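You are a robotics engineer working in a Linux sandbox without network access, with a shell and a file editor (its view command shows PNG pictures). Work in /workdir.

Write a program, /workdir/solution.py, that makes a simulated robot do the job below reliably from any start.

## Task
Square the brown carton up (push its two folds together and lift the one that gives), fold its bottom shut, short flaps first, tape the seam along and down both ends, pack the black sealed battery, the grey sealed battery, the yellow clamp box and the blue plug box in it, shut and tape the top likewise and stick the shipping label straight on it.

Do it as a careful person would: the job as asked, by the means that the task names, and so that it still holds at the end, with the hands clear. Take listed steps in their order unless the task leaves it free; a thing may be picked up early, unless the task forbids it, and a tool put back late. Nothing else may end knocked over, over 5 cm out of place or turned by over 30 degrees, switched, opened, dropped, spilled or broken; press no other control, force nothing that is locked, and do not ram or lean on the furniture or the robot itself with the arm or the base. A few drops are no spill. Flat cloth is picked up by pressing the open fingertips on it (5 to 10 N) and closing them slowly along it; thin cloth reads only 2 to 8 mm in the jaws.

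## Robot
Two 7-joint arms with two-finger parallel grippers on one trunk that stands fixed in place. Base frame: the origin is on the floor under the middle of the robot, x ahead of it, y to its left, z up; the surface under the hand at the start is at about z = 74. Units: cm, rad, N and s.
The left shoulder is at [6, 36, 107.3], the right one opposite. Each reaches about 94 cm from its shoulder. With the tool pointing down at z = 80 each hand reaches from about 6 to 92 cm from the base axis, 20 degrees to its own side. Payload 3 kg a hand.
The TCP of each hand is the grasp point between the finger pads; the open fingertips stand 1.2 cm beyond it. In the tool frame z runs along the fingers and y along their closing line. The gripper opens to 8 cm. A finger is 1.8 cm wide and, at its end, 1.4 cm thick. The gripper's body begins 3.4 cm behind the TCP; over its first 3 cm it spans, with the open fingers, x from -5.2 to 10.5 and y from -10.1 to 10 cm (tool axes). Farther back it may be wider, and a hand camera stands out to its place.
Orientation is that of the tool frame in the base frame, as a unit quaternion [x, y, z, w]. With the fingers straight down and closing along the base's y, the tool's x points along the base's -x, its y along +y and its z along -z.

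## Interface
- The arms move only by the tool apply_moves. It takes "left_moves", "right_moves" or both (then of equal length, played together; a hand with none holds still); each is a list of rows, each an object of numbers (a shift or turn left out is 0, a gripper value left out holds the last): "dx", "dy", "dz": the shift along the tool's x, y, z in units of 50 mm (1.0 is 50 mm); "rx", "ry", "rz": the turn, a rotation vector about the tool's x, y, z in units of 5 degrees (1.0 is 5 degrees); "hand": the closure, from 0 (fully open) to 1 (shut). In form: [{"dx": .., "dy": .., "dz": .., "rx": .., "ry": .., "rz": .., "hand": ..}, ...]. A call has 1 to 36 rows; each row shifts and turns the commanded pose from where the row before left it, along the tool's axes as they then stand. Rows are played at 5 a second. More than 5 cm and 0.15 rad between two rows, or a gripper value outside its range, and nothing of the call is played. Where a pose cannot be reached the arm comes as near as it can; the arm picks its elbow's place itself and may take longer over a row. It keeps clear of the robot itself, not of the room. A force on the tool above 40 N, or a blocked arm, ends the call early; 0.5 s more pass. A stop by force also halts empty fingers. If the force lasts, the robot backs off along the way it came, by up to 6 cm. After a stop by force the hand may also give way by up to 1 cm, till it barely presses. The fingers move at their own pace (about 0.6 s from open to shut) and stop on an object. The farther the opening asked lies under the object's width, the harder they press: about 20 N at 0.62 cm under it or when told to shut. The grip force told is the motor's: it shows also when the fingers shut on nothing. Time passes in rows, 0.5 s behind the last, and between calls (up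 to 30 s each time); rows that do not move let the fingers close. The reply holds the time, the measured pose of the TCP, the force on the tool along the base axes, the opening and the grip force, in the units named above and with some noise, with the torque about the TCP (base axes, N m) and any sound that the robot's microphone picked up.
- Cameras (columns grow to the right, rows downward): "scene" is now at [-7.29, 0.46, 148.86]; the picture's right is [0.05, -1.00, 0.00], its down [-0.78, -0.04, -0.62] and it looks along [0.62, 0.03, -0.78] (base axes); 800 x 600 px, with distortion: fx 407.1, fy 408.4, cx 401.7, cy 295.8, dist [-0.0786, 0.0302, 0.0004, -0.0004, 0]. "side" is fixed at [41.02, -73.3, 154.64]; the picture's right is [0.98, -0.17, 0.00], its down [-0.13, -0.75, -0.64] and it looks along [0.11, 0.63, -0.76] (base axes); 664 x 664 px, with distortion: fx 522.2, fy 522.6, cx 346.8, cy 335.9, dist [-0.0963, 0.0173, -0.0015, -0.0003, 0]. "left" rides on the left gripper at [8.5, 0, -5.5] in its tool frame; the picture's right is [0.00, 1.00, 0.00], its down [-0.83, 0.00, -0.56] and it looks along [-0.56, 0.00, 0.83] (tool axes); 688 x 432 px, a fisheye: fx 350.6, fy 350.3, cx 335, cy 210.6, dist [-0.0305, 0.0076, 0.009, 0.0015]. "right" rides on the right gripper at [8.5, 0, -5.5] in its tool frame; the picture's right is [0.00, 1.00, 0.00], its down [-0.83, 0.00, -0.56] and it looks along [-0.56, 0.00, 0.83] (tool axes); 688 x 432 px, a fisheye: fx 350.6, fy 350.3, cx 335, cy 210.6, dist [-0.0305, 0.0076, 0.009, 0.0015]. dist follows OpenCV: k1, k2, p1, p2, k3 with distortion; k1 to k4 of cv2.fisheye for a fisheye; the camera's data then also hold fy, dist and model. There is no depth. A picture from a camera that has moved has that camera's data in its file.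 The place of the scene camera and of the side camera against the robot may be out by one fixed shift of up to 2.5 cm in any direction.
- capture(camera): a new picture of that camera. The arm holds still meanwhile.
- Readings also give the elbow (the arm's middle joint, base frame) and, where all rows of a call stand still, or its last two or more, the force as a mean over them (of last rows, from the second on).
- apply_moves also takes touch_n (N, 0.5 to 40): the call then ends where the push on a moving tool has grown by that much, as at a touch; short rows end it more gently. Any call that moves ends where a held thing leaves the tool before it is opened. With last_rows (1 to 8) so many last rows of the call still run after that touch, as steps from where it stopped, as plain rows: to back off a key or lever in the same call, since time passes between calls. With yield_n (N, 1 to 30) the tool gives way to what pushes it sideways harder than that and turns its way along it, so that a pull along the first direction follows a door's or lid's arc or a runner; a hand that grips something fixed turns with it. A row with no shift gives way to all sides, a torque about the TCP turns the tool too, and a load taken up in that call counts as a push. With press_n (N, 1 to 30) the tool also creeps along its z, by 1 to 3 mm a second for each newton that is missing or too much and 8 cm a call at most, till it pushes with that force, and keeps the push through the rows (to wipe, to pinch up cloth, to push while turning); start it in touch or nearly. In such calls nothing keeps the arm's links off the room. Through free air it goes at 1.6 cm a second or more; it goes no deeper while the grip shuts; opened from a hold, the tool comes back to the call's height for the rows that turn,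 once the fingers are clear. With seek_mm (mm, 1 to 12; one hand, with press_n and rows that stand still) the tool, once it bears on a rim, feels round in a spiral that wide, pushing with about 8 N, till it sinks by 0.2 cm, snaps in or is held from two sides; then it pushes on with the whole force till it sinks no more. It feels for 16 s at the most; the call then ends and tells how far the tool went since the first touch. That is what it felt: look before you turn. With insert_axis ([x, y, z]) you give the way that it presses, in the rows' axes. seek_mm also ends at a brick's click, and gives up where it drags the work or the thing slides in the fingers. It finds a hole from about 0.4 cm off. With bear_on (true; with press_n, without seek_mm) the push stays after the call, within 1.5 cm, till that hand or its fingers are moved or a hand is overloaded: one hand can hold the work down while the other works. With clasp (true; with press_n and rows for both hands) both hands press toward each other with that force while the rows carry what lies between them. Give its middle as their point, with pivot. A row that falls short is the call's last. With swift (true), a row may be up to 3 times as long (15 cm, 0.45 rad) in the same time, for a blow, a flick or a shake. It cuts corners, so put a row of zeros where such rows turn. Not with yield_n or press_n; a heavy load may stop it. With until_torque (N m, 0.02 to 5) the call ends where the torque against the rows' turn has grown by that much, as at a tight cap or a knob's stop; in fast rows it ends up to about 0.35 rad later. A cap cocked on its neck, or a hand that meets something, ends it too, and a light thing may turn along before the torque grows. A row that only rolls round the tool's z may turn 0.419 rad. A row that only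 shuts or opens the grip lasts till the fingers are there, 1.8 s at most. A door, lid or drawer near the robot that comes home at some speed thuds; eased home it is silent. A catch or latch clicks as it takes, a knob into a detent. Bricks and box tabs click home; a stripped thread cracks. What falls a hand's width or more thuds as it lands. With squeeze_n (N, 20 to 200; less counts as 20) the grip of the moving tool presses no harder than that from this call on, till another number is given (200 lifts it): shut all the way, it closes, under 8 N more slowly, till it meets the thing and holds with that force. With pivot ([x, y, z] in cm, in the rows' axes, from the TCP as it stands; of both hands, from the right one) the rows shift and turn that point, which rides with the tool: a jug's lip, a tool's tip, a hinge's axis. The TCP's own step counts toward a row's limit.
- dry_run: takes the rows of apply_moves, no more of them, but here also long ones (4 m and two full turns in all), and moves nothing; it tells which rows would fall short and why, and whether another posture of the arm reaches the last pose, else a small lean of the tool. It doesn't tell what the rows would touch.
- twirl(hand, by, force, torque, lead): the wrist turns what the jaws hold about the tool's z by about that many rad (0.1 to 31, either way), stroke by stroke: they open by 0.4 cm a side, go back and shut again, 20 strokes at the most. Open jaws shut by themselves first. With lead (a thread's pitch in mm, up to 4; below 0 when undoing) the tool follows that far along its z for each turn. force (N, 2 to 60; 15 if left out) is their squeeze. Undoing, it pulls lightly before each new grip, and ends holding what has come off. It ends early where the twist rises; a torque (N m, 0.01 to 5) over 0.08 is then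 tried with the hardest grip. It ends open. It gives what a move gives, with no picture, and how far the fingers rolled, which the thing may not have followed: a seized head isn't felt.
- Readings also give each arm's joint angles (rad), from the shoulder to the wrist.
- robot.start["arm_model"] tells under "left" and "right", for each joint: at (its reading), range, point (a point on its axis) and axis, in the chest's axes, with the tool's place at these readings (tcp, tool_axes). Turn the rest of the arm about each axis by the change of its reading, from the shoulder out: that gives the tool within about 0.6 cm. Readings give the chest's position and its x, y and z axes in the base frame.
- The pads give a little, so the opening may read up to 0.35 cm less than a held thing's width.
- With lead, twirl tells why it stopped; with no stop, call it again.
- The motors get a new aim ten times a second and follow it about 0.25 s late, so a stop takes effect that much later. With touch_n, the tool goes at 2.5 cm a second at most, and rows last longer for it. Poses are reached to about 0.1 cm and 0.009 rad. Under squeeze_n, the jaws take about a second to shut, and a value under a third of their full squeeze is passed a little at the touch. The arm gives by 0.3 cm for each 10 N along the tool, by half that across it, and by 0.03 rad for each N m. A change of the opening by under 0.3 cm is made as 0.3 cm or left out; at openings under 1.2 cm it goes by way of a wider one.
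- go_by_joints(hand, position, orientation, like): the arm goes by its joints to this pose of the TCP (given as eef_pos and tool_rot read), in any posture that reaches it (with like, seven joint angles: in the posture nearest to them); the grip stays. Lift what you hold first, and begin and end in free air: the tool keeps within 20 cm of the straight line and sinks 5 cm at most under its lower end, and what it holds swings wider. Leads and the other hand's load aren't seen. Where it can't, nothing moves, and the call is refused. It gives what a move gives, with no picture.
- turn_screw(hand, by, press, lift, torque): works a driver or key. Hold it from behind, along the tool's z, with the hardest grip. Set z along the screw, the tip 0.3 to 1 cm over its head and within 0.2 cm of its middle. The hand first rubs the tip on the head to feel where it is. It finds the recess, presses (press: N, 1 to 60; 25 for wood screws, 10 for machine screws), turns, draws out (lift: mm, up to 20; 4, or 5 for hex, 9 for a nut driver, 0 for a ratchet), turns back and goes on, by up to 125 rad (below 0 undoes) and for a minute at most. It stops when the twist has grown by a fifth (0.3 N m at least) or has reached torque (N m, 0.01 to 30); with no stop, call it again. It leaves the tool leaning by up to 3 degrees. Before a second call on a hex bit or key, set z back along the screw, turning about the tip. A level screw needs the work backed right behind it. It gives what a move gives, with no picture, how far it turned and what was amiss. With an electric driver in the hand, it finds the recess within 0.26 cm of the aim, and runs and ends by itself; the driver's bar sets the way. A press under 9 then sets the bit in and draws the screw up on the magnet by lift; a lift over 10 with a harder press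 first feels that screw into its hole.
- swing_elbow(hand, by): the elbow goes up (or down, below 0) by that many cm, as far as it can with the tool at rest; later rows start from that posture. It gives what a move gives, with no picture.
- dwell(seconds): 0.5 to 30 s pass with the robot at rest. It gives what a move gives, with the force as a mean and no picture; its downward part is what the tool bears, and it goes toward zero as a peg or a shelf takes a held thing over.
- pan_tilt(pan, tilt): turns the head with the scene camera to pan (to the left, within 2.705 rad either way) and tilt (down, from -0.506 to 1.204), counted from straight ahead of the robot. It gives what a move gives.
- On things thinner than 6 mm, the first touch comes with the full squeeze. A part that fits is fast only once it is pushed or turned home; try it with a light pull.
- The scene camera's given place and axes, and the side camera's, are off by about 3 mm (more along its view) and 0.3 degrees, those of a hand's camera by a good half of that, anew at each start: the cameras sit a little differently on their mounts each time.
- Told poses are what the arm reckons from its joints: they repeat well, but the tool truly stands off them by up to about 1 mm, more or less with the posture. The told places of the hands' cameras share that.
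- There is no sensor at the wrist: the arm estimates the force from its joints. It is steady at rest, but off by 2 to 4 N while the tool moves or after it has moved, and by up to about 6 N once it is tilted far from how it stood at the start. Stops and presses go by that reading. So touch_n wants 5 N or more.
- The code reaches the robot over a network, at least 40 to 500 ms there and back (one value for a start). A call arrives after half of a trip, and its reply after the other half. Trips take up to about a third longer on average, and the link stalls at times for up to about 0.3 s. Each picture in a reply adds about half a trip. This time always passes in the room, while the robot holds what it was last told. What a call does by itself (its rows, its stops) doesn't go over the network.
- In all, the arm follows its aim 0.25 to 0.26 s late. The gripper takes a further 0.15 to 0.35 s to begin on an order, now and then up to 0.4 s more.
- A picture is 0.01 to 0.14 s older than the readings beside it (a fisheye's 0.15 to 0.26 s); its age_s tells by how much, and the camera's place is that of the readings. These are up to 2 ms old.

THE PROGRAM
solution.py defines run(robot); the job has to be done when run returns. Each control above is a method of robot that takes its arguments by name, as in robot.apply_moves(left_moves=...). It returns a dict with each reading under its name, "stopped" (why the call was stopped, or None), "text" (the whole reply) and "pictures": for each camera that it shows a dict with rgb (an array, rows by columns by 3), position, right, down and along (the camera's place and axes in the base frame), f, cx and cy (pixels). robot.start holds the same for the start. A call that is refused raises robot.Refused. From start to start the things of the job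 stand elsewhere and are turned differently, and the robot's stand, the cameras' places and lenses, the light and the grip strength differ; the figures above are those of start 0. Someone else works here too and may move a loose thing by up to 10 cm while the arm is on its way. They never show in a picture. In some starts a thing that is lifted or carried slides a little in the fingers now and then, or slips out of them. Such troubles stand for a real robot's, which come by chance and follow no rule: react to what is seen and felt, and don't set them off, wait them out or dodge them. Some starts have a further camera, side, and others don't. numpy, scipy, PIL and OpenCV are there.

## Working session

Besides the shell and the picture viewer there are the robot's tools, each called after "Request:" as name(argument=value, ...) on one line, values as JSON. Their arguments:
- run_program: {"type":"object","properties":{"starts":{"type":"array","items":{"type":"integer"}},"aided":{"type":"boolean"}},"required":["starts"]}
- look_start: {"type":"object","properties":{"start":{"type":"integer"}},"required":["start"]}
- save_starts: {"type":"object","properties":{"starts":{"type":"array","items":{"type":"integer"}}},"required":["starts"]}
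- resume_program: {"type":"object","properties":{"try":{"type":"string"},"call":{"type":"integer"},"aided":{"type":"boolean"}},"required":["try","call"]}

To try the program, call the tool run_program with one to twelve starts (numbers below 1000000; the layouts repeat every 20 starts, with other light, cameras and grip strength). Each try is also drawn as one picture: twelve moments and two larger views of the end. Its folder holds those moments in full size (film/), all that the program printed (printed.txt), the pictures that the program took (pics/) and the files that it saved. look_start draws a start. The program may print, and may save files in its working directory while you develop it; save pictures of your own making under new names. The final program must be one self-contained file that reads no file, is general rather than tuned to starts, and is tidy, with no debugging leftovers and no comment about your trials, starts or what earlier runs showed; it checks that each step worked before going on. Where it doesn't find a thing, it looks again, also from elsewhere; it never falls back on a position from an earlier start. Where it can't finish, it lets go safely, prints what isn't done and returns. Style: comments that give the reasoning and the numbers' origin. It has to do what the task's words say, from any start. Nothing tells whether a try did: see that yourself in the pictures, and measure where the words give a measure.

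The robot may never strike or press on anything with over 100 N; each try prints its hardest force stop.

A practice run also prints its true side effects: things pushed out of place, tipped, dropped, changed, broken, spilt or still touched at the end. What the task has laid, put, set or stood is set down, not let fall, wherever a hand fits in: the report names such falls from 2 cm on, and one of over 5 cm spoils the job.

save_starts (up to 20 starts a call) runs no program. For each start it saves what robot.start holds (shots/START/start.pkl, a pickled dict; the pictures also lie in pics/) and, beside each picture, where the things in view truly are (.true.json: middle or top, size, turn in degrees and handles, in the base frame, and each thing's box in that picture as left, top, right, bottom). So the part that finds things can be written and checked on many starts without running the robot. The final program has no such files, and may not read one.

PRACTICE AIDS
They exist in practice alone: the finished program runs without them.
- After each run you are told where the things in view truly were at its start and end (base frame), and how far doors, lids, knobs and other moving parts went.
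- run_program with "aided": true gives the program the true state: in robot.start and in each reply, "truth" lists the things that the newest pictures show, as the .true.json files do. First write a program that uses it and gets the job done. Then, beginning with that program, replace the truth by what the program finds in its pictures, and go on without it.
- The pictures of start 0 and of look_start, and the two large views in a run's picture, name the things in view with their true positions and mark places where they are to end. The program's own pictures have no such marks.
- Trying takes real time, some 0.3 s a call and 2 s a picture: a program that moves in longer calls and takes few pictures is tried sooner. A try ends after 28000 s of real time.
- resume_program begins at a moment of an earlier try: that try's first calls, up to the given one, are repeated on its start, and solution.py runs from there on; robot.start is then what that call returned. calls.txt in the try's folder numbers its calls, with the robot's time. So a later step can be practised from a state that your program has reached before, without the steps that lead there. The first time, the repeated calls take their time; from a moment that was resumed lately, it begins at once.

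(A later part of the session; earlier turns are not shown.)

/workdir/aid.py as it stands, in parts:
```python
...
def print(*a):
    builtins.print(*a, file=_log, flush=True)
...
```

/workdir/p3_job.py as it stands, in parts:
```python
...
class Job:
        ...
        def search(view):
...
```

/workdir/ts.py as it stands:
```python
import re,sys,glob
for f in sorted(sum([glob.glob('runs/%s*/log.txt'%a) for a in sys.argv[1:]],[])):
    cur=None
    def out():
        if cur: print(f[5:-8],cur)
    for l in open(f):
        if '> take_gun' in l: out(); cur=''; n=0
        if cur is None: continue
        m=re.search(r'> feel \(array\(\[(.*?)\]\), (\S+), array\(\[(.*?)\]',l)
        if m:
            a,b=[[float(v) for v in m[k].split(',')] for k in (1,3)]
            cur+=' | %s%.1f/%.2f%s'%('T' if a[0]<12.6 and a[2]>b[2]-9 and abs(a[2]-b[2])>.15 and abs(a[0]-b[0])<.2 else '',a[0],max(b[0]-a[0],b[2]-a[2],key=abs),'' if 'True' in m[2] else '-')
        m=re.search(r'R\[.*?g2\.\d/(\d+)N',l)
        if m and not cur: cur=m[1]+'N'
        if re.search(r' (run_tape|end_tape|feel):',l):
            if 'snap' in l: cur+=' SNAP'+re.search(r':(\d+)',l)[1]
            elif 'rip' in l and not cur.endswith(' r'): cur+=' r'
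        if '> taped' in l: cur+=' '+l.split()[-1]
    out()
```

```bash
cd /workdir; ./ls_ 130 200; cat t26.py; python3 ts.py 130 | cut -c1-200
```

```text
## 130_start180 0
 633.1 pick:326 L[72.0,42.9,85.9] F[-0,-0,0] g3.4 !! row 4 (left hand): the held thing left the tool
 738.2 pick:326 L[62.1,40.9,86.0] F[0,2,-0] g0.0 !! row 4 (left hand): the held thing left the tool
## 130_start182 0
 26.9 pick:326 L[35.0,42.1,85.9] F[-1,1,-2] g0.0 !! row 4 (left hand): the held thing left the tool
 42.5 pick:326 L[35.0,42.2,86.7] F[-0,-0,-2] g0.0 !! row 4 (left hand): the held thing left the tool
 > still_there (False, 'yellow clamp box', (77.4, 43.9, 270.0 deg), (8.5, 5.0, 4.0), None)
 920.7 start_tape:1000 R[43.5,-35.6,84.8] F[-2,-1,-0] g0.0 !! row 10 (right hand): the held thing left the tool
TROUBLE Trouble('stopped in row 10 (right hand): the held thing left the tool; the commanded pose is now the measured one') ['run_tape:1038', 'start_tape:1000', 'go:1338', 'go:-590']
## 130_start185 0
## 130_start188 0
TROUBLE Trouble('a pose is out of reach') ['once:1111', 'return_gun:938', 'go:1338', 'go:-590']
## 130_start189 0
 620.7 carry:340 L[50.9,19.4,101.0] F[0,2,-0] g0.0 thud !! row 17 (left hand): the held thing left the tool
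 > find_item ('black sealed battery', (52.0, 23.6, 125.0 deg), (9.7, 4.3, 5.2), None)
## 130_start190 0
 87.1 pick:326 L[80.2,-1.7,86.5] F[0,-0,1] g2.2 !! row 4 (left hand): the held thing left the tool
 411.3 run_tape:1049 F[0,3,3] g2.2/44N snap 
 > taped False
TROUBLE Trouble('the tape does not lie along the whole seam and down both ends') ['attempt:114', 'once:1115']
 > taped False
 961.5 start_tape:1000 R[53.5,-55.5,86.9] F[1,1,-2] g0.0 !! row 11 (right hand): the held thing left the tool
TROUBLE Trouble('stopped in row 11 (right hand): the held thing left the tool; the commanded pose is now the measured one') ['run_tape:1038', 'start_tape:1000', 'go:1338', 'go:-590']
## 130_start191 0
 32.3 carry:340 L[50.6,38.4,88.0] F[0,-2,0] g3.6 !! row 4 (left hand): the held thing left the tool
 > find_item ('blue plug box', (52.8, 37.4, -96.5 deg), (8.0, 4.5, 4.5), None)
TROUBLE Trouble('the grey sealed battery cannot be reached') ['lay_out_flat:486', 'clear_way:458', 'pick:315', 'choose_grip:290']
 > find_item ('yellow clamp box', (67.0, 14.9, -16.4 deg), (8.5, 5.0, 4.0), None)
 > find_item ('blue plug box', (71.5, 41.4, -89.8 deg), (8.0, 4.5, 4.5), None)
 > find_item ('black sealed battery', (73.5, 31.3, 89.8 deg), (9.7, 4.3, 5.2), None)
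 > find_item ('grey sealed battery', (50.8, 23.5, 16.3 deg), (9.7, 2.5, 5.2), None)
 403.8 start_tape:1000 R[38.1,-38.6,88.4] F[2,-0,-1] g0.0 !! row 12 (right hand): the held thing left the tool
TROUBLE Trouble('stopped in row 12 (right hand): the held thing left the tool; the commanded pose is now the measured one') ['run_tape:1038', 'start_tape:1000', 'go:1338', 'go:-590']
TROUBLE Trouble('a pose is out of reach') ['once:1111', 'return_gun:938', 'go:1338', 'go:-590']
1060.8 start_tape:1000 R[38.1,-38.6,88.4] F[-0,1,0] g0.0 !! row 12 (right hand): the held thing left the tool
TROUBLE Trouble('stopped in row 12 (right hand): the held thing left the tool; the commanded pose is now the measured one') ['run_tape:1038', 'start_tape:1000', 'go:1338', 'go:-590']
## 130_start193 0
## 130_start194 0
TROUBLE Trouble('a pose is out of reach') ['drag:474', 'travel:-576', 'go:1338', 'go:-590']
 > find_item ('yellow clamp box', (66.4, 43.5, 90.7 deg), (8.5, 5.0, 4.0), None)
 > find_item ('blue plug box', (69.1, 34.1, 64.2 deg), (8.0, 4.5, 4.5), None)
 > find_item ('black sealed battery', (46.7, 50.5, 181.3 deg), (9.7, 4.3, 5.2), None)
 > find_item ('grey sealed battery', (57.6, 49.5, 1.0 deg), (9.7, 2.5, 5.2), None)
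## 130_start195 0
## 130_start196 0
 > find_item ('blue plug box', (61.2, 31.7, -73.4 deg), (8.0, 4.5, 4.5), None)
 > still_there (False, 'blue plug box', (61.2, 31.7, -73.4 deg), (8.0, 4.5, 4.5), None)
## 130_start198 0
exec(open('tl3.py').read().split("for pre in")[0])
out=[]
for pre in sys.argv[1:]:
  for d in sorted(glob.glob('runs/'+pre+'*')):
    P=[json.loads(l) for l in open(d+'/pics.jsonl')]; F=sorted(glob.glob(d+'/pics/*.png'),key=lambda f:int(os.path.basename(f).split('_')[0]))[-len(P):]
    row=[]
    for f,p in zip(F,P):
        if not p['at'].startswith('taped'): continue
        st=_load(p['state']); box=st['box']; top=st['crease']+1.5*BOARD; end=SIDE[p['cam'][0]]; v=hv(f)
        ys=np.arange(-5,5,.04); ss=np.arange(-3,11,.04)
        pts=np.array([[(end*(LONG+BOARD/2+min(s,0)),y,top-max(s,0)) for y in ys] for s in ss])
        uv=v.project(box.point(pts)).astype(np.float32)
        row.append(cv2.convertScaleAbs(cv2.remap(cv2.imread(f),uv[...,0],uv[...,1],cv2.INTER_CUBIC),alpha=1.8))
    out.append(np.hstack(row[-4:]))
cv2.imwrite('v/a.png',np.vstack(out))
130_start180 35N | 13.7/0.26 | 13.1/0.72 r | T12.0/0.19 r | -12.9/-0.54 r SNAP1077 True
130_start180 35N | 13.6/0.26 r | 13.2/0.59 r | T12.0/0.31 r | -13.2/-0.47 SNAP1073 r SNAP1077 True
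130_start182 29N | 13.6/0.35 | 13.2/0.65 r | T12.1/0.31 r | -13.0/-0.32 r SNAP1077 True
130_start182 29N
130_start182 28N | 13.7/0.22 r | 12.8/0.51- r | T12.0/0.32 r | -12.5/-0.56- SNAP1073 SNAP1077 True
130_start185 32N | 13.4/0.38 | 13.0/0.71 r | T11.9/0.22 r | -13.0/-0.27 r SNAP1083 True
130_start185 32N | 13.6/0.37 r | 13.0/0.84 r | T12.1/0.28 r | -12.7/-0.40 SNAP1073 SNAP1077 True
130_start188 41N | 13.5/0.36 | 12.9/0.72 r | T12.0/0.28 r | -12.9/-0.52 r SNAP1077 True
130_start188 42N | 13.4/0.46 r | 13.0/0.79 r | T12.0/0.29 r | -13.0/-0.59 SNAP1073 r SNAP1077
130_start188 41N | 13.6/0.32 r | 13.2/0.63 r | T12.0/0.19 r | -13.0/-0.58 SNAP1073 r SNAP1077 True
130_start189 33N | 13.5/0.26 | 12.9/0.71 r | 11.9/0.21 r | -13.1/-0.59 r SNAP1077 True
130_start189 34N | 13.4/0.34 r | 13.0/0.65 r | T11.9/0.17 r | -13.4/-0.42 SNAP1073 r SNAP1077 True
130_start190 45N | 13.3/0.23 | 12.9/0.58 r | T11.7/0.22 r SNAP1049 | -13.2/-0.41 | -13.0/-0.50 | -12.9/-0.56 False False
130_start190 45N | 13.6/0.22 | 13.2/0.56 | T11.9/0.21 r | -12.6/-0.61 r SNAP1077 True
130_start190 44N
130_start190 45N | 13.4/0.25 r | 13.0/0.58 | T11.7/0.23 r | -13.2/-0.41 SNAP1073 r SNAP1077 True
130_start191 25N
130_start191 25N | 13.4/0.35 | 12.5/0.69 r | T11.8/0.27 r | -12.6/-0.37- r SNAP1083
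130_start191 24N | 13.3/0.44 | 12.4/0.63- r | T11.8/0.33 r | -12.7/-0.38- r SNAP1083 True
130_start191 24N
130_start191 25N | 13.3/0.47 r | 12.4/0.65- r | T11.8/0.29 r | -12.7/-0.39- SNAP1073 SNAP1083 True
130_start193 33N | 13.7/0.21 | 13.3/0.58 r | T12.0/0.27 r | -12.7/-0.56 r SNAP1083 True
130_start193 33N | 13.4/0.43 r | 13.0/0.76 r | T12.0/0.33 r | -13.0/-0.37 SNAP1073 SNAP1077 True
130_start194 21N | 13.4/0.22 | 12.5/0.44- | 11.6/0.36- | 10.7/0.35- | T11.8/0.40 r | -12.7/-0.35- r SNAP1083 True
130_start194 20N | 13.6/0.21 | 12.7/0.36- r | T11.9/0.36 r | -12.6/-0.29- SNAP1073 SNAP1077 True
130_start195 24N | 13.6/0.20 | 13.2/0.50 r | T11.9/0.18 r | -12.6/-0.34- r SNAP1083 True
130_start195 24N | 13.6/0.24 r | 12.8/0.57 r | T11.9/0.22 r | -13.2/-0.47 SNAP1073 r SNAP1077 True
130_start196 22N | 13.7/0.18 | 12.8/0.40- r | T12.0/0.31 r | -12.5/-0.39- r SNAP1083 True
130_start196 22N | 13.5/0.45 r | 12.9/0.75 r | T12.1/0.26 r | -12.6/-0.29 SNAP1073 SNAP1077 True
130_start198 37N | 13.6/0.22 | 13.2/0.55 r | T11.9/0.31 r | -12.6/-0.55 r SNAP1077 True
130_start198 38N | 13.5/0.41 r | 13.1/0.74 r | T12.0/0.16 r | -12.7/-0.38 SNAP1073 SNAP1077 True
```

```bash
cd /workdir && grep -n -B14 -A22 "TROUBLE" runs/130_start188/log.txt | cut -c1-230
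```

```text
507- 960.7 feel:988 R[24.6,6.0,93.7] F[-8,-1,-7] g2.2/41N  rip 
508-       > feel (array([-12.97,   0.  ,   9.67]), np.True_, array([-13.56,  -0.12,   9.3 ]))
509- 960.7 gun_in_han:951 PIC ['right']
510-       > gun_in_hand [-0.2  0. ]
511- 963.8 end_tape:1073 R[24.6,6.0,88.4] F[-9,-1,-7] g2.2/42N  J[-0.3,0.6,1.0,2.8,2.4,1.1,-1.5] rip, snap, rip 
512- 966.7 end_tape:1077 R[29.5,6.7,93.0] F[-7,-1,-7] g2.2/41N  J[-0.6,0.5,1.3,2.7,2.4,0.9,-1.0] rip 
513- 968.1 end_tape:1077 R[30.0,6.7,93.5] F[-4,-3,-7] g2.2/41N  J[-0.6,0.5,1.4,2.7,2.4,0.9,-0.9] snap 
514- 970.4 end_tape:1081 R[27.3,3.6,94.9] F[-3,-2,-7] g2.2/42N  J[-0.9,0.5,1.7,2.7,2.3,0.5,-0.7]  
515- 972.8 end_tape:1083 R[31.4,-8.8,95.4] F[-2,-0,-6] g2.2/42N  J[-0.9,0.9,1.8,2.5,2.3,-0.6,-1.2]  
516- 975.1 run_tape:1054 L[50.1,24.4,93.5] F[-0,-2,-2] g8.0  J[0.6,-0.0,-0.5,2.5,1.0,0.8,-2.2]  
517- 976.7 return_gun:936 R[37.6,-14.3,92.5] F[-2,-1,-5] g2.2/42N  J[-0.9,0.7,1.6,2.4,2.5,-0.6,-1.7]  
518- 976.7 gun_in_han:951 PIC ['right']
519-       > gun_in_hand [-0.6  0. ]
520- 979.0 return_gun:938 R[40.1,-18.8,91.9] F[-1,-1,-6] g2.2/42N  J[-1.0,0.6,1.4,2.3,2.9,-0.6,-2.4]   right hand orow 2 (row 2: joint 5, 6 at its end (1 is at the shoulder); short by 1.1 cm and 0.035 rad)
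521:TROUBLE Trouble('a pose is out of reach') ['once:1111', 'return_gun:938', 'go:1338', 'go:-590']
522- 980.1 let_go:106 L[50.1,24.4,93.5] F[-0,-1,-2] g8.0 R[40.1,-18.8,91.9] F[-1,-0,-6] g2.2/42N   
523- 981.9 let_go:107 L[50.1,28.1,98.2] F[-0,-3,-1] g8.0   
524- 985.2 park:131 L[42.0,42.0,110.1] F[1,0,0] g8.0  J[0.0,-0.6,-0.2,2.6,-0.1,1.2,-0.8]  
525- 986.8 return_gun:936 R[37.6,-14.1,92.7] F[-1,-2,-6] g2.2/42N  J[-0.9,0.5,1.4,2.3,2.9,-0.5,-2.1]  
526- 986.8 gun_in_han:951 PIC ['right']
527-       > gun_in_hand [-1.6  0. ]
528- 988.9 return_gun:938 R[40.6,-19.8,92.0] F[-1,-1,-6] g2.2/42N  J[-1.0,0.6,1.4,2.3,2.9,-0.6,-2.4]   right hand orow 3 (row 3: joint 5, 6 at its end (1 is at the shoulder); short by 3.2 cm and 0.087 rad)
529- 995.7 let_go:105 R[40.7,-19.9,78.6] F[-0,-0,-4] g2.2/41N   !! row 15 (right hand): TOUCH
530- 997.3 let_go:106 L[42.0,42.0,110.0] F[-0,-2,0] g8.0 R[40.7,-19.8,78.6] F[-1,-2,-1] g4.7   
531- 998.8 let_go:107 R[40.5,-22.3,84.0] F[-1,-1,-2] g4.7   
532-1000.5 park:131 R[40.5,-22.3,92.6] F[-1,-1,-2] g8.0  J[-1.1,0.6,1.4,2.3,2.9,-0.6,-2.5]   right hand orow 3 (row 3: joint 5, 6 at its end (1 is at the shoulder); short by 4.4 cm and 0.0 rad)
533-1005.5 park:133 L[42.0,42.0,110.0] F[-1,-1,-1] g8.0 R[42.0,-42.0,110.0] F[2,-2,0] g8.0  J[0.0,-0.6,-0.2,2.6,-0.1,1.2,-0.8][-0.1,-0.6,-0.1,2.6,-0.1,1.2,-0.9]  
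534-1008.3 watch:141 L[45.2,24.9,113.1] F[0,2,-1] g8.0 R[45.2,-11.3,113.2] F[0,-2,-1] g8.0  J[0.4,-0.6,-0.1,2.6,-0.1,1.0,-1.2][0.4,-0.4,0.2,2.4,0.0,0.9,-1.0]  
535-1008.3 watch:143 PIC ['left']
536-1008.3 watch:143 PIC ['right']
537-       > refine [52.2  6.5 -0.1 -2.4 78.7 76.6 89.  89. ] fit 0.85
538-       > see_box ((52.2, 6.5, -0.1 deg), array([79., 77., 89., 89.]), '')
539-1012.4 park:131 L[42.0,42.0,110.0] F[0,1,-0] g8.0 R[42.0,-42.1,110.0] F[-2,-1,0] g8.0  J[0.0,-0.6,-0.2,2.6,-0.1,1.2,-0.8][-0.0,-0.6,-0.1,2.6,-0.1,1.2,-0.9]  
540-1012.4 look_aroun:148 PIC ['scene']
541-       > refine [ 44.  -18.8 -12. ] fit 0.88
542-       > refine [ 44.  -18.8 -12. ] fit 0.88
543-       > find_gun ((44.0, -18.8, -12.0 deg), 1, None)
```

```bash
cd /workdir && grep -n -B8 -A22 "TROUBLE.*out of reach" runs/130_start191/log.txt | cut -c1-230
```

```text
427- 529.1 end_tape:1077 R[29.9,9.1,102.7] F[3,1,-3] g2.3/25N  J[-1.3,0.3,2.3,2.7,2.5,0.8,-0.4]  
428- 531.1 end_tape:1081 R[27.1,6.2,103.3] F[-0,2,-3] g2.3/25N  J[-1.3,0.5,2.3,2.7,2.4,0.4,-0.4]  
429- 533.4 end_tape:1083 R[30.0,-6.5,95.4] F[-1,1,-3] g2.2/24N  J[-0.9,0.9,1.8,2.5,2.2,-0.5,-0.9] snap 
430- 535.4 run_tape:1054 L[49.6,25.6,101.5] F[0,-4,-1] g8.0  J[0.3,-0.2,-0.3,2.5,0.7,1.0,-2.1]  
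431- 536.7 return_gun:936 R[35.8,-12.2,92.6] F[1,2,-4] g2.2/25N  J[-0.9,0.7,1.7,2.4,2.3,-0.6,-1.4]  
432- 536.7 gun_in_han:951 PIC ['right']
433-       > gun_in_hand [1.1 0. ]
434- 538.4 return_gun:938 R[36.3,-20.2,91.2] F[1,2,-5] g2.2/24N  J[-1.1,0.6,1.4,2.4,2.9,-0.6,-2.6]   right hand orow 4 (row 4: joint 5, 6 at its end (1 is at the shoulder); short by 2.7 cm and 0.14 rad)
435:TROUBLE Trouble('a pose is out of reach') ['once:1111', 'return_gun:938', 'go:1338', 'go:-590']
436- 539.2 let_go:106 L[49.6,25.5,101.5] F[-0,-2,-2] g8.0 R[36.3,-20.2,91.2] F[1,2,-5] g2.2/24N   
437- 540.7 let_go:107 L[49.8,29.3,106.3] F[-0,-3,-4] g8.0   
438- 543.3 park:131 L[42.0,42.1,110.0] F[0,-2,-1] g8.0  J[-0.1,-0.6,-0.1,2.6,-0.0,1.2,-0.9]  
439- 544.5 return_gun:936 R[35.9,-12.1,92.8] F[2,0,-5] g2.2/25N  J[-0.9,0.5,1.5,2.4,2.9,-0.5,-1.9]  
440- 544.5 gun_in_han:951 PIC ['right']
441-       > gun_in_hand [1.6 0. ]
442- 546.3 return_gun:938 R[36.4,-20.1,91.3] F[2,1,-2] g2.2/24N  J[-1.1,0.6,1.4,2.4,2.9,-0.6,-2.6]   right hand orow 4 (row 4: joint 5, 6 at its end (1 is at the shoulder); short by 2.7 cm and 0.14 rad)
443- 552.9 let_go:105 R[36.5,-20.0,77.5] F[1,1,-1] g2.2/24N   !! row 16 (right hand): TOUCH
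444- 554.6 let_go:106 L[42.0,42.0,110.0] F[-0,-2,-2] g8.0 R[36.5,-20.0,77.6] F[0,1,0] g4.7   
445- 555.8 let_go:107 R[36.8,-22.5,82.8] F[1,1,-1] g4.7   
446- 557.1 park:131 R[36.8,-22.5,90.5] F[-0,-0,-1] g8.0  J[-1.1,0.6,1.4,2.4,2.9,-0.6,-2.6]   right hand orow 3 (row 3: joint 5, 6 at its end (1 is at the shoulder); short by 4.0 cm and 0.0 rad)
447- 561.8 park:133 L[42.0,42.0,110.0] F[1,-0,1] g8.0 R[42.0,-42.0,110.0] F[0,2,-2] g8.0  J[-0.1,-0.6,-0.1,2.6,-0.0,1.2,-0.9][-0.1,-0.6,-0.1,2.6,-0.1,1.2,-0.9]  
448- 564.6 watch:141 L[44.5,25.6,114.4] F[-1,-3,-0] g8.0 R[44.4,-9.7,114.4] F[1,-1,0] g8.0  J[0.3,-0.7,-0.1,2.6,0.1,0.9,-1.4][0.4,-0.5,0.2,2.5,0.1,0.8,-1.1]  
449- 564.6 watch:143 PIC ['left']
450- 564.6 watch:143 PIC ['right']
451-       > refine [51.6  7.8 -1.2  1.  54.5 52.2 89.  89. ] fit 0.74
452-       > see_box ((51.6, 7.8, -1.2 deg), array([55., 52., 89., 89.]), '')
453- 567.8 park:131 L[42.0,41.9,110.1] F[-0,-3,-2] g8.0 R[42.1,-42.0,110.0] F[1,1,1] g8.0  J[-0.1,-0.6,-0.1,2.6,-0.0,1.2,-0.9][-0.0,-0.6,-0.1,2.6,-0.1,1.2,-0.9]  
454- 567.8 look_aroun:148 PIC ['scene']
455-       > refine [ 40.2 -18.9  -2. ] fit 0.82
456-       > refine [ 40.2 -18.9  -2. ] fit 0.82
457-       > find_gun ((40.2, -18.9, -2.0 deg), 1, None)
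```

```bash
cd /workdir && cat > t31.py <<'E'
import glob,re,sys
for pre in sys.argv[1:]:
  for d in sorted(glob.glob('runs/'+pre+'*')):
    L=open(d+'/log.txt').read().split('\n'); row=[]; step=0
    for i,l in enumerate(L):
        if l.startswith('=== STEP'): step=l.split()[2]
        if 'run_tape' in l and ' L[' in l and 'end_tape' in L[i-1]:
            js=[re.search(r'J(\S+)',x) for x in (L[i-2],L[i-1],L[i+1],L[i+4])]
            print(d[5:],step,*[j[1] if j else '-' for j in js], 'OOR' if 'row' in L[i+4] or 'row' in L[i-1] or 'row' in L[i+1] else '')
E
python3 t31.py 129 130
```

```text
129_start161 4 [-1.4,0.5,2.3,2.7,2.2,0.5,-0.4] [-1.8,0.5,2.6,2.9,0.7,0.3,0.6] [-1.9,0.3,2.5,2.9,0.5,0.4,0.4] [-2.1,0.3,1.8,2.8,-0.0,0.8,-1.1] 
129_start161 8 [-1.4,0.2,2.3,2.8,2.3,0.8,-0.4] [-1.9,0.5,2.6,2.9,0.8,0.4,0.6] [-2.0,0.3,2.5,2.9,0.5,0.4,0.4] [-2.1,0.3,1.8,2.8,-0.0,0.8,-1.1] 
129_start163 4 [1.0,-0.4,-0.1,2.8,2.2,0.7,-0.1] [0.9,-0.4,-0.1,2.9,1.1,0.5,0.4] [0.7,-0.3,-0.1,2.9,0.8,0.4,0.2] [0.4,-0.0,-0.7,2.7,0.3,0.9,-1.5] 
129_start163 8 [0.9,-0.1,0.0,2.8,2.3,0.9,-0.3] [0.7,-0.4,0.0,2.9,1.1,0.5,0.3] [0.6,-0.3,-0.0,2.8,0.9,0.5,0.1] [0.2,-0.0,-0.6,2.7,0.3,0.9,-1.5] 
129_start164 4 [0.6,-0.4,0.4,2.8,2.2,0.8,0.0] [0.4,-0.4,0.3,2.9,1.2,0.6,0.3] [0.3,-0.3,0.3,2.8,1.0,0.5,0.1] [-0.1,0.1,-0.2,2.5,0.3,0.9,-1.5] 
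129_start164 8 [0.5,-0.1,0.4,2.8,2.3,1.0,-0.2] [0.4,-0.4,0.4,2.9,1.2,0.7,0.3] [0.2,-0.3,0.4,2.8,1.0,0.6,0.1] [-0.1,0.1,-0.2,2.5,0.3,0.9,-1.5] 
129_start166 4 [0.3,-0.5,0.7,2.8,2.2,0.9,0.2] [0.1,-0.5,0.7,2.9,1.3,0.8,0.3] [-0.1,-0.3,0.7,2.8,1.1,0.6,0.1] [-0.5,0.2,0.2,2.4,0.3,1.0,-1.4] 
129_start166 8 [0.2,-0.2,0.7,2.8,2.3,1.0,-0.2] [0.1,-0.5,0.7,2.9,1.3,0.8,0.2] [-0.1,-0.3,0.6,2.8,1.1,0.6,0.0] [-0.4,0.2,0.2,2.4,0.3,1.0,-1.4] 
129_start167 4 [0.8,-0.4,0.1,2.8,2.2,0.8,-0.0] [0.7,-0.4,0.1,2.9,1.1,0.6,0.4] [0.6,-0.3,0.0,2.8,0.9,0.5,0.2] [0.4,-0.3,-0.3,2.9,0.6,0.7,-0.5] OOR
129_start167 4 [0.9,-0.4,-0.1,2.8,1.8,0.9,0.1] [0.6,-0.3,-0.1,2.8,0.9,0.7,0.2] [0.6,-0.1,-0.1,2.7,0.7,0.6,0.0] [0.2,0.0,-0.6,2.6,0.3,0.9,-1.6] 
129_start167 8 [0.7,-0.1,0.2,2.8,2.3,0.9,-0.3] [0.6,-0.4,0.2,2.9,1.1,0.6,0.3] [0.5,-0.3,0.1,2.8,0.9,0.5,0.2] [0.0,0.0,-0.5,2.6,0.3,0.9,-1.6] 
129_start169 4 [0.1,-0.6,0.9,2.8,2.2,1.1,0.2] [-0.2,-0.6,0.9,2.8,1.4,0.9,0.2] [-0.4,-0.4,0.9,2.8,1.2,0.7,-0.0] [-0.7,-0.1,0.5,2.7,0.5,0.9,-1.4] 
129_start169 8 [-1.1,0.2,2.0,2.7,2.3,0.8,-0.5] [-1.8,0.5,2.6,2.9,0.7,0.3,0.6] [-1.9,0.3,2.4,2.9,0.5,0.4,0.4] [-2.0,0.3,1.8,2.8,-0.0,0.8,-1.1] 
129_start171 4 [-1.3,0.5,2.3,2.7,2.3,0.4,-0.4] [-1.8,0.5,2.6,2.9,0.7,0.3,0.7] [-1.9,0.3,2.5,2.9,0.5,0.3,0.5] [-2.0,0.4,1.7,2.7,-0.1,0.8,-1.1] 
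129_start171 4 [-0.1,-0.6,0.8,2.8,2.0,1.3,0.2] [-0.4,-0.6,1.0,2.8,1.3,1.1,0.0] [-0.6,-0.3,1.1,2.7,1.1,0.8,-0.1] [-0.9,-0.1,0.7,2.7,0.5,0.9,-1.5] 
129_start171 8 [-1.5,0.2,2.4,2.8,2.3,0.8,-0.3] [-1.9,0.5,2.6,2.9,0.7,0.4,0.6] [-2.0,0.3,2.5,2.9,0.5,0.4,0.5] [-2.0,0.3,1.7,2.7,-0.1,0.8,-1.1] 
129_start172 4 [1.1,-0.4,-0.0,2.8,2.2,0.7,-0.1] [0.9,-0.5,-0.0,3.0,1.0,0.5,0.4] [0.7,-0.4,-0.1,2.9,0.8,0.5,0.2] [0.3,0.0,-0.8,2.6,0.3,0.9,-1.6] 
129_start172 8 [0.8,-0.2,0.2,2.9,2.4,0.9,-0.3] [0.7,-0.5,0.1,3.0,1.1,0.5,0.4] [0.6,-0.4,0.1,2.9,0.9,0.5,0.2] [0.2,0.0,-0.6,2.6,0.3,0.9,-1.6] 
129_start174 4 [0.8,-0.4,0.2,2.8,2.3,0.7,-0.0] [0.7,-0.4,0.2,2.9,1.2,0.5,0.4] [0.5,-0.3,0.1,2.9,0.9,0.5,0.3] [0.2,0.0,-0.4,2.6,0.3,0.9,-1.6] 
129_start174 8 [0.6,-0.1,0.3,2.8,2.3,0.9,-0.2] [0.5,-0.4,0.3,2.9,1.1,0.6,0.3] [0.4,-0.3,0.2,2.8,0.9,0.5,0.2] [0.0,0.0,-0.3,2.6,0.3,0.9,-1.5] 
129_start176 4 [0.2,-0.5,0.7,2.8,2.2,1.0,0.1] [0.1,-0.5,0.7,2.9,1.3,0.8,0.2] [-0.1,-0.3,0.7,2.8,1.1,0.7,0.0] [-0.4,0.2,0.2,2.4,0.3,0.9,-1.4] 
129_start176 8 [0.1,-0.2,0.8,2.8,2.3,1.0,-0.2] [-0.0,-0.5,0.8,2.9,1.3,0.9,0.2] [-0.2,-0.4,0.8,2.8,1.1,0.7,0.0] [-0.5,0.2,0.3,2.4,0.3,0.9,-1.3] 
129_start177 4 [0.1,-0.6,0.9,2.8,2.2,1.1,0.2] [-0.1,-0.6,0.9,2.9,1.4,1.0,0.2] [-0.3,-0.5,0.9,2.8,1.2,0.8,0.0] [-0.7,0.3,0.6,2.3,0.2,0.9,-1.2] 
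129_start177 8 [-0.3,-0.3,1.2,2.8,2.3,1.1,-0.1] [-0.3,-0.7,1.0,2.9,1.5,1.1,0.2] [-0.6,-0.6,1.1,2.8,1.3,0.9,-0.1] [-1.0,0.4,0.9,2.3,0.0,0.9,-1.1] 
129_start179 4 [0.6,-0.4,0.4,2.8,2.2,0.8,0.0] [0.5,-0.4,0.3,2.9,1.2,0.6,0.3] [0.4,-0.3,0.3,2.8,1.0,0.5,0.2] [0.1,0.0,-0.2,2.6,0.5,0.9,-1.4] 
129_start179 8 [0.4,-0.1,0.5,2.8,2.3,1.0,-0.2] [0.3,-0.4,0.5,2.9,1.2,0.7,0.3] [0.1,-0.3,0.4,2.8,1.0,0.6,0.1] [-0.1,0.0,0.0,2.6,0.4,0.9,-1.3] 
130_start180 4 [0.2,-0.6,0.8,2.8,2.2,1.0,0.2] [-0.1,-0.6,0.8,2.9,1.3,0.9,0.2] [-0.2,-0.4,0.8,2.8,1.1,0.7,-0.0] [-0.7,0.2,0.3,2.3,0.2,1.0,-1.4] 
130_start180 8 [-0.2,-0.3,1.1,2.8,2.4,1.1,-0.2] [-0.2,-0.6,0.9,2.8,1.4,1.0,0.2] [-0.4,-0.5,1.0,2.8,1.3,0.8,-0.1] [-1.0,0.3,0.5,2.3,0.1,1.0,-1.4] 
130_start182 4 [0.5,-0.4,0.5,2.8,2.2,0.9,0.0] [0.3,-0.4,0.5,2.9,1.2,0.7,0.2] [0.1,-0.3,0.5,2.8,1.0,0.6,0.0] [-0.1,0.0,0.0,2.6,0.4,0.9,-1.3] 
130_start182 8 [0.5,-0.1,0.4,2.8,2.3,1.0,-0.3] [0.4,-0.4,0.4,2.9,1.2,0.7,0.2] [0.3,-0.3,0.3,2.8,1.0,0.6,0.0] [-0.0,0.0,-0.1,2.6,0.4,0.9,-1.3] 
130_start185 4 [0.1,-0.5,0.8,2.8,2.2,1.0,0.2] [-0.1,-0.5,0.8,2.8,1.3,0.9,0.2] [-0.3,-0.4,0.9,2.8,1.1,0.7,0.0] [-0.6,0.1,0.5,2.5,0.4,0.9,-1.3] 
130_start185 8 [0.0,-0.2,0.9,2.8,2.3,1.0,-0.2] [-0.0,-0.6,0.8,2.9,1.3,0.9,0.2] [-0.2,-0.4,0.8,2.8,1.1,0.7,0.0] [-0.5,0.1,0.4,2.5,0.4,0.9,-1.3] 
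130_start188 4 [-1.3,0.6,2.2,2.7,2.2,0.4,-0.4] [-1.8,0.5,2.5,2.9,0.7,0.4,0.6] [-1.9,0.3,2.4,2.9,0.5,0.4,0.4] [-2.4,-0.6,2.1,2.2,0.9,1.2,-1.4] 
130_start188 8 [-0.9,0.5,1.7,2.7,2.3,0.5,-0.7] [-0.9,0.9,1.8,2.5,2.3,-0.6,-1.2] [-0.9,0.7,1.6,2.4,2.5,-0.6,-1.7] [-1.0,0.6,1.4,2.3,2.9,-0.6,-2.4] OOR
130_start188 8 [-1.1,0.3,2.0,2.8,2.3,0.7,-0.5] [-1.9,0.5,2.6,2.9,0.7,0.4,0.6] [-2.0,0.3,2.5,2.9,0.5,0.4,0.4] [-2.4,-0.5,2.1,2.2,0.9,1.2,-1.4] 
130_start189 4 [0.9,-0.4,0.2,2.8,2.4,0.7,-0.1] [0.8,-0.5,0.1,3.0,1.2,0.5,0.4] [0.7,-0.4,0.1,2.9,0.9,0.4,0.2] [0.4,-0.1,-0.5,2.8,0.3,0.9,-1.3] 
130_start189 8 [0.2,-0.2,0.8,2.9,2.5,1.0,-0.2] [0.2,-0.6,0.7,2.9,1.4,0.8,0.3] [0.0,-0.4,0.7,2.9,1.2,0.7,0.1] [-0.3,-0.1,0.2,2.7,0.5,0.9,-1.4] 
130_start190 4 [0.1,-0.6,0.9,2.8,2.2,1.1,0.3] [-0.2,-0.6,0.9,2.8,1.4,1.0,0.2] [-0.4,-0.4,1.0,2.8,1.2,0.8,0.0] [-0.9,0.4,0.5,2.0,0.0,1.1,-1.3] 
130_start190 4 [0.1,-0.5,0.6,2.8,1.9,1.2,0.2] [-0.1,-0.4,0.6,2.8,1.1,0.9,0.1] [-0.2,-0.2,0.6,2.7,0.9,0.7,-0.0] [-0.6,0.4,0.2,2.0,0.2,1.1,-1.4] 
130_start190 8 [-0.3,-0.3,1.2,2.8,2.4,1.1,-0.1] [-0.3,-0.7,1.0,2.8,1.4,1.1,0.2] [-0.5,-0.5,1.1,2.8,1.3,0.9,-0.1] [-1.1,0.5,0.7,2.0,-0.1,1.1,-1.3] 
130_start191 4 [-1.3,0.5,2.3,2.7,2.4,0.4,-0.4] [-0.9,0.9,1.8,2.5,2.2,-0.5,-0.9] [-0.9,0.7,1.7,2.4,2.3,-0.6,-1.4] [-1.1,0.6,1.4,2.4,2.9,-0.6,-2.6] OOR
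130_start191 4 [-1.4,0.5,2.4,2.7,2.3,0.5,-0.3] [-1.8,0.5,2.6,2.9,0.7,0.3,0.7] [-1.9,0.4,2.5,2.9,0.5,0.3,0.5] [-2.1,0.4,1.8,2.7,-0.1,0.9,-1.0] 
130_start191 8 [-1.2,0.2,2.1,2.8,2.3,0.8,-0.4] [-1.9,0.5,2.6,3.0,0.7,0.4,0.6] [-2.0,0.4,2.5,2.9,0.5,0.4,0.4] [-2.2,0.4,1.9,2.7,-0.1,0.9,-1.1] 
130_start193 4 [0.8,-0.4,0.1,2.8,2.2,0.8,-0.0] [0.6,-0.4,0.1,2.9,1.1,0.6,0.3] [0.5,-0.3,0.1,2.8,0.9,0.5,0.2] [0.1,-0.1,-0.5,2.7,0.2,0.9,-1.5] 
130_start193 8 [0.8,-0.1,0.0,2.8,2.3,0.9,-0.3] [0.7,-0.4,0.1,2.9,1.1,0.6,0.4] [0.6,-0.2,0.0,2.8,0.9,0.5,0.2] [0.2,-0.1,-0.5,2.7,0.3,0.9,-1.5] 
130_start194 4 [0.7,-0.5,0.4,2.9,2.4,0.8,-0.1] [0.6,-0.5,0.3,3.0,1.3,0.6,0.2] [0.4,-0.4,0.2,2.9,1.1,0.5,0.0] [0.1,-0.0,-0.3,2.6,0.3,1.0,-1.5] 
130_start194 8 [0.6,-0.2,0.4,2.9,2.5,0.9,-0.4] [0.5,-0.5,0.4,3.0,1.3,0.6,0.2] [0.3,-0.4,0.3,2.9,1.0,0.6,0.0] [-0.0,0.0,-0.2,2.6,0.3,1.0,-1.5] 
130_start195 4 [0.3,-0.5,0.6,2.8,2.2,0.9,0.1] [0.1,-0.5,0.6,2.8,1.3,0.8,0.2] [-0.0,-0.3,0.6,2.8,1.1,0.6,-0.0] [-0.4,0.1,0.0,2.4,0.3,1.0,-1.5] 
130_start195 8 [0.2,-0.2,0.7,2.8,2.3,1.0,-0.2] [0.1,-0.5,0.7,2.9,1.3,0.8,0.2] [-0.1,-0.3,0.7,2.8,1.1,0.7,0.0] [-0.5,0.1,0.1,2.4,0.3,1.0,-1.5] 
130_start196 4 [0.2,-0.5,0.8,2.8,2.2,1.0,0.2] [0.0,-0.6,0.8,2.9,1.4,0.9,0.2] [-0.2,-0.4,0.8,2.8,1.2,0.7,0.0] [-0.5,0.1,0.3,2.4,0.3,1.0,-1.3] 
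130_start196 8 [0.2,-0.2,0.7,2.8,2.3,1.0,-0.2] [0.1,-0.5,0.7,2.9,1.3,0.8,0.2] [-0.1,-0.3,0.7,2.8,1.1,0.7,0.0] [-0.4,0.1,0.2,2.4,0.3,1.0,-1.3] 
130_start198 4 [0.1,-0.6,0.9,2.8,2.2,1.0,0.3] [-0.1,-0.6,0.9,2.8,1.4,0.9,0.3] [-0.3,-0.4,0.9,2.8,1.2,0.8,0.0] [-0.8,0.3,0.5,2.2,0.1,1.1,-1.3] 
130_start198 8 [-0.3,-0.4,1.2,2.8,2.4,1.1,-0.0] [-0.3,-0.7,1.0,2.8,1.5,1.1,0.2] [-0.6,-0.6,1.1,2.8,1.3,0.9,-0.0] [-1.1,0.4,0.8,2.2,-0.0,1.0,-1.2] 
```

```bash
cd /workdir && cat kin.py; cat k5.py | head -40
```

```text
import pickle, numpy as np, math
from base import *
from scipy.optimize import least_squares
S0=pickle.load(open('/workdir/shots/0/start.pkl','rb'))
CH=np.array(S0['chest position'])
def rod(a,t):
    K=np.array([[0,-a[2],a[1]],[a[2],0,-a[0]],[-a[1],a[0],0]]); return np.eye(3)+math.sin(t)*K+(1-math.cos(t))*K@K
class Arm:
    def __init__(s,h):
        m=S0['arm_model'][h]; s.at=np.array(m['at']); s.rng=np.array(m['range']); s.pt=np.array(m['point'])+CH
        s.ax=np.array([unit(a) for a in m['axis']]); s.tcp=np.array(m['tcp'])+CH; s.T=Rot.from_matrix(np.array(m['tool_axes']).T).as_matrix()
    def fk(s,q):
        R=np.eye(3); t=np.zeros(3); P=[]; A=[]
        for i in range(7):
            P.append(R@s.pt[i]+t); A.append(R@s.ax[i])
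            Q=rod(s.ax[i],q[i]-s.at[i]); t=t+R@(s.pt[i]-Q@s.pt[i]); R=R@Q
        return R@s.tcp+t, R@s.T, np.array(P), np.array(A)
    def margin(s,q): return np.minimum(q-s.rng[:,0], s.rng[:,1]-q)
    def step(s,q,p,R,n=8):
        for _ in range(n):
            a,B,P,A=s.fk(q); e=np.r_[(p-a)/30, Rot.from_matrix(R@B.T).as_rotvec()]
            J=np.vstack([np.cross(A,a-P).T/30, A.T]); Ji=J.T@np.linalg.inv(J@J.T+1e-4*np.eye(6))
            lo=np.maximum(0,0.6-(q-s.rng[:,0])); hi=np.maximum(0,0.6-(s.rng[:,1]-q))
            g=(lo-hi)*0.3+0.004*(s.at-q)
            dq=Ji@e+(np.eye(7)-Ji@J)@g; dq*=min(1,0.3/np.abs(dq).max())
            q=np.clip(q+dq,s.rng[:,0],s.rng[:,1])
        a,B,P,A=s.fk(q)
        return q, np.linalg.norm(p-a), math.degrees(Rot.from_matrix(R@B.T).magnitude())
    def follow(s,way,q=None,verbose=True):
        q=s.at.copy() if q is None else q; p,R=s.fk(q)[:2]; out=[]
        for a,B in way:
            w=Rot.from_matrix(R.T@B).as_rotvec(); n=max(1,math.ceil(np.linalg.norm(a-p)/3),math.ceil(np.linalg.norm(w)/.12)); we=wr=0; mm=9
            for k in range(1,n+1):
                q,e,r=s.step(q,p+(a-p)*k/n,R@Rot.from_rotvec(w*k/n).as_matrix()); we=max(we,e); wr=max(wr,r); mm=min(mm,s.margin(q).min())
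            p,R=a,B; P=s.fk(q)[2]; out.append((we,wr,mm))
            if verbose: print(np.round(a,0),'err %.1f %.0f'%(we,wr),'q',np.round(q,2),'m%d %.2f'%(s.margin(q).argmin()+1,mm),'elb',np.round(P[3]),'wr',np.round(P[4]))
        s.q=q; return np.array(out)
LA,RA=Arm('left'),Arm('right')
def tilt(d, t): return d*math.sin(math.radians(t)) - Z*math.cos(math.radians(t))
from kin import *
for sg in (1,-1):
  for (x,y,a) in ((72.8,-38.3,-5),(61,-37.5,-4),(77,-22,-2),(77,-44.8,1),(62,-25.7,14),(60.5,-35,0),(77,-22,-14)):
    f=rot(Z,a)@X; s=rot(Z,a)@Y*sg; e=V(x,y,81.5)-5.7*f
    R=frame(tilt(f,27),x=s)
    w=[(V(42,-42,110),DOWN),(e+12*Z-3*f,R),(e+2*Z-3*f,R),(e+3*Z+2*f,R),(e+17*Z+2*f,R),(V(53,3,97),frame(tilt(X,40),x=sg*Y)),(V(48.5,3,88),frame(tilt(X,27),x=sg*Y)),(V(48,3,86),frame(tilt(X,-4),x=sg*Y)),(V(42,3,86),frame(tilt(X,-4),x=sg*Y))]
    o=RA.follow(w,verbose=False); print(sg,x,y,a,'err',o[:,0].max().round(1),'margins',o[1:,2].round(2))
```

```bash
cd /workdir && for r in 130_start188 130_start198 130_start191 130_start193; do echo $r; awk '/=== STEP 4/,/=== STEP 5/' runs/$r/log.txt | grep -E "R\[.* J\[" | grep -vE "park|watch|taped" | sed -E 's/ F\[[^ ]*//g; s/ g[0-9.]+(\/[0-9]+N)?//g' | cut -c1-120 | head -14; done
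```

```text
130_start188
 391.6 see_gun:887 R[51.6,-45.1,96.7]  J[-0.1,0.0,-0.0,2.3,-0.1,1.1,-0.4]  
 395.1 take_gun:911 R[54.0,-43.9,81.0]  J[-0.2,0.3,0.1,2.5,0.3,0.1,-0.6]  
 442.5 run_tape:1040 R[57.1,6.8,111.4]  J[-0.6,0.5,1.3,2.0,1.4,0.6,0.8] rip, rip 
 457.3 run_tape:1049 R[33.2,6.8,107.6]  J[-1.3,0.5,2.2,2.6,2.4,0.6,-0.6] rip, rip, rip, rip 
 461.6 run_tape:1049 R[24.6,6.0,101.6]  J[-1.3,0.4,2.3,2.8,2.6,0.9,-1.1] rip 
 463.8 end_tape:1064 R[24.7,6.1,102.0]  J[-1.3,0.4,2.3,2.8,2.6,0.9,-1.1]  
 470.9 end_tape:1073 R[25.6,6.0,96.9]  J[-1.3,0.1,2.2,2.8,2.5,1.1,-1.0] rip 
 473.7 end_tape:1077 R[30.5,6.7,101.5]  J[-1.3,0.3,2.2,2.7,2.4,0.8,-0.6]  
 475.2 end_tape:1077 R[31.0,6.7,101.9]  J[-1.3,0.3,2.1,2.7,2.4,0.8,-0.5] snap 
 477.5 end_tape:1081 R[28.3,3.7,103.2]  J[-1.3,0.6,2.2,2.7,2.2,0.4,-0.4]  
 480.0 end_tape:1083 R[32.4,-8.7,95.3]  J[-1.8,0.5,2.5,2.9,0.7,0.4,0.6]  
 483.8 return_gun:936 R[38.5,-14.2,92.5]  J[-1.9,0.3,2.4,2.9,0.5,0.4,0.4]  
 487.6 return_gun:938 R[55.8,-43.8,88.2]  J[-2.4,-0.6,2.1,2.2,0.9,1.2,-1.4]  
 490.9 return_gun:939 R[55.8,-43.8,77.5]  J[-2.3,-0.8,2.3,2.3,1.4,0.6,-1.3]  
130_start198
 328.6 see_gun:887 R[49.4,-51.2,96.7]  J[-0.1,-0.0,-0.1,2.4,-0.2,1.0,-0.8]  
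 331.2 take_gun:911 R[51.1,-50.0,80.9]  J[-0.3,0.3,0.0,2.5,0.6,0.2,-1.4]  
 369.5 run_tape:1040 R[55.9,7.4,111.4]  J[-0.2,0.2,0.7,2.1,1.7,0.9,0.7] rip, rip 
 383.0 run_tape:1049 R[32.0,7.8,107.6]  J[0.0,-0.5,0.9,2.7,2.5,1.0,-0.1] rip, rip, rip, rip 
 387.0 run_tape:1049 R[23.4,7.1,101.7]  J[0.1,-0.6,1.1,2.9,2.8,1.2,-0.5] rip 
 388.1 end_tape:1064 R[23.4,7.1,102.1]  J[0.1,-0.6,1.1,2.9,2.8,1.2,-0.5]  
 394.0 end_tape:1073 R[24.8,7.1,96.9]  J[-0.2,-0.3,1.3,2.9,2.7,1.3,-0.7] rip 
 396.6 end_tape:1077 R[29.6,7.8,101.4]  J[-0.1,-0.4,1.1,2.8,2.6,1.1,-0.2] snap 
 398.6 end_tape:1081 R[27.3,4.7,103.4]  J[0.1,-0.6,0.9,2.8,2.2,1.0,0.3]  
 400.7 end_tape:1083 R[31.1,-7.7,95.6]  J[-0.1,-0.6,0.9,2.8,1.4,0.9,0.3]  
 403.9 return_gun:936 R[37.1,-13.2,92.7]  J[-0.3,-0.4,0.9,2.8,1.2,0.8,0.0]  
 407.8 return_gun:938 R[52.7,-48.8,88.6]  J[-0.8,0.3,0.5,2.2,0.1,1.1,-1.3]  
 410.9 return_gun:939 R[52.7,-48.8,77.7]  J[-0.6,0.4,0.3,2.5,0.0,0.2,-1.0]  
 412.8 return_gun:940 R[52.7,-48.8,77.0]  J[-0.6,0.5,0.3,2.5,0.0,0.1,-1.0]  
130_start191
 382.5 see_gun:887 R[34.8,-41.7,96.7]  J[-0.1,-0.5,-0.0,2.8,-0.2,1.0,-0.6]  
 386.9 take_gun:911 R[36.6,-39.8,80.9]  J[-1.6,-0.5,1.8,2.9,1.6,0.5,-1.9]  
 430.9 slide_gun:814 R[38.3,-38.8,81.5]  J[0.1,0.0,-0.2,2.9,0.0,0.2,-1.1]  
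 449.8 see_gun:887 R[34.0,-43.1,96.6]  J[-0.1,-0.6,-0.0,2.9,-0.2,1.0,-0.7]  
 454.1 take_gun:911 R[35.6,-41.0,80.9]  J[-1.7,-0.4,1.8,2.9,1.6,0.4,-2.1]  
 497.3 run_tape:1040 R[55.5,7.6,111.4]  J[-1.5,-0.3,1.9,2.1,2.0,1.2,0.8] rip, rip 
 511.1 run_tape:1049 R[31.6,9.0,107.4]  J[-1.4,0.4,2.3,2.6,2.6,0.6,-0.7] rip, rip, rip, rip 
 515.1 run_tape:1049 R[22.8,8.7,101.6]  J[-1.3,0.3,2.4,2.8,2.8,0.9,-1.1] rip 
 516.4 end_tape:1064 R[23.0,8.7,102.0]  J[-1.3,0.3,2.4,2.8,2.8,0.9,-1.1]  
 522.7 end_tape:1073 R[24.6,8.6,96.8]  J[-1.2,0.1,2.3,2.8,2.7,1.1,-1.0] rip 
 525.3 end_tape:1077 R[29.4,9.1,101.4]  J[-1.3,0.2,2.3,2.7,2.6,0.8,-0.6]  
 526.4 end_tape:1077 R[29.8,9.1,101.9]  J[-1.3,0.2,2.2,2.7,2.6,0.8,-0.5]  
 527.4 end_tape:1077 R[30.2,9.1,102.2]  J[-1.3,0.2,2.2,2.7,2.6,0.8,-0.5]  
 528.2 end_tape:1077 R[30.4,9.0,102.6]  J[-1.3,0.3,2.2,2.7,2.5,0.8,-0.4]  
130_start193
 323.0 see_gun:887 R[34.5,-46.2,96.6]  J[-0.2,-0.5,-0.1,2.8,-0.2,1.0,-0.7]  
 326.0 take_gun:911 R[36.8,-44.7,81.0]  J[0.5,0.1,-0.6,2.9,1.3,0.2,-2.0]  
 364.8 run_tape:1040 R[56.1,7.5,111.3]  J[0.6,0.2,-0.1,2.1,1.8,1.1,0.8] rip, rip 
 378.2 run_tape:1049 R[32.2,7.6,107.5]  J[0.8,-0.3,0.1,2.7,2.4,0.9,-0.3] rip, rip, rip, rip 
 382.3 run_tape:1049 R[23.6,6.9,101.6]  J[0.8,-0.3,0.3,2.9,2.7,1.0,-0.8] rip 
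 383.5 end_tape:1064 R[23.7,6.9,102.0]  J[0.8,-0.3,0.3,2.9,2.7,1.0,-0.8]  
 388.7 end_tape:1073 R[24.7,6.9,96.9]  J[0.8,-0.1,0.3,2.8,2.6,1.2,-0.9] rip 
 391.2 end_tape:1077 R[29.7,7.6,101.4]  J[0.7,-0.2,0.2,2.7,2.5,1.0,-0.4]  
 392.0 end_tape:1077 R[30.2,7.6,101.9]  J[0.7,-0.2,0.2,2.7,2.5,1.0,-0.3]  
 393.1 end_tape:1077 R[30.4,7.6,102.4]  J[0.7,-0.2,0.2,2.7,2.4,0.9,-0.3]  
 393.8 end_tape:1077 R[30.5,7.6,102.7]  J[0.7,-0.2,0.2,2.7,2.4,0.9,-0.2]  
 394.6 end_tape:1077 R[30.0,7.6,102.8]  J[0.7,-0.2,0.2,2.7,2.4,0.9,-0.2]  
 396.5 end_tape:1081 R[27.4,4.6,103.3]  J[0.8,-0.4,0.1,2.8,2.2,0.8,-0.0]  
 398.7 end_tape:1083 R[31.3,-7.9,95.4]  J[0.6,-0.4,0.1,2.9,1.1,0.6,0.3] snap 
```

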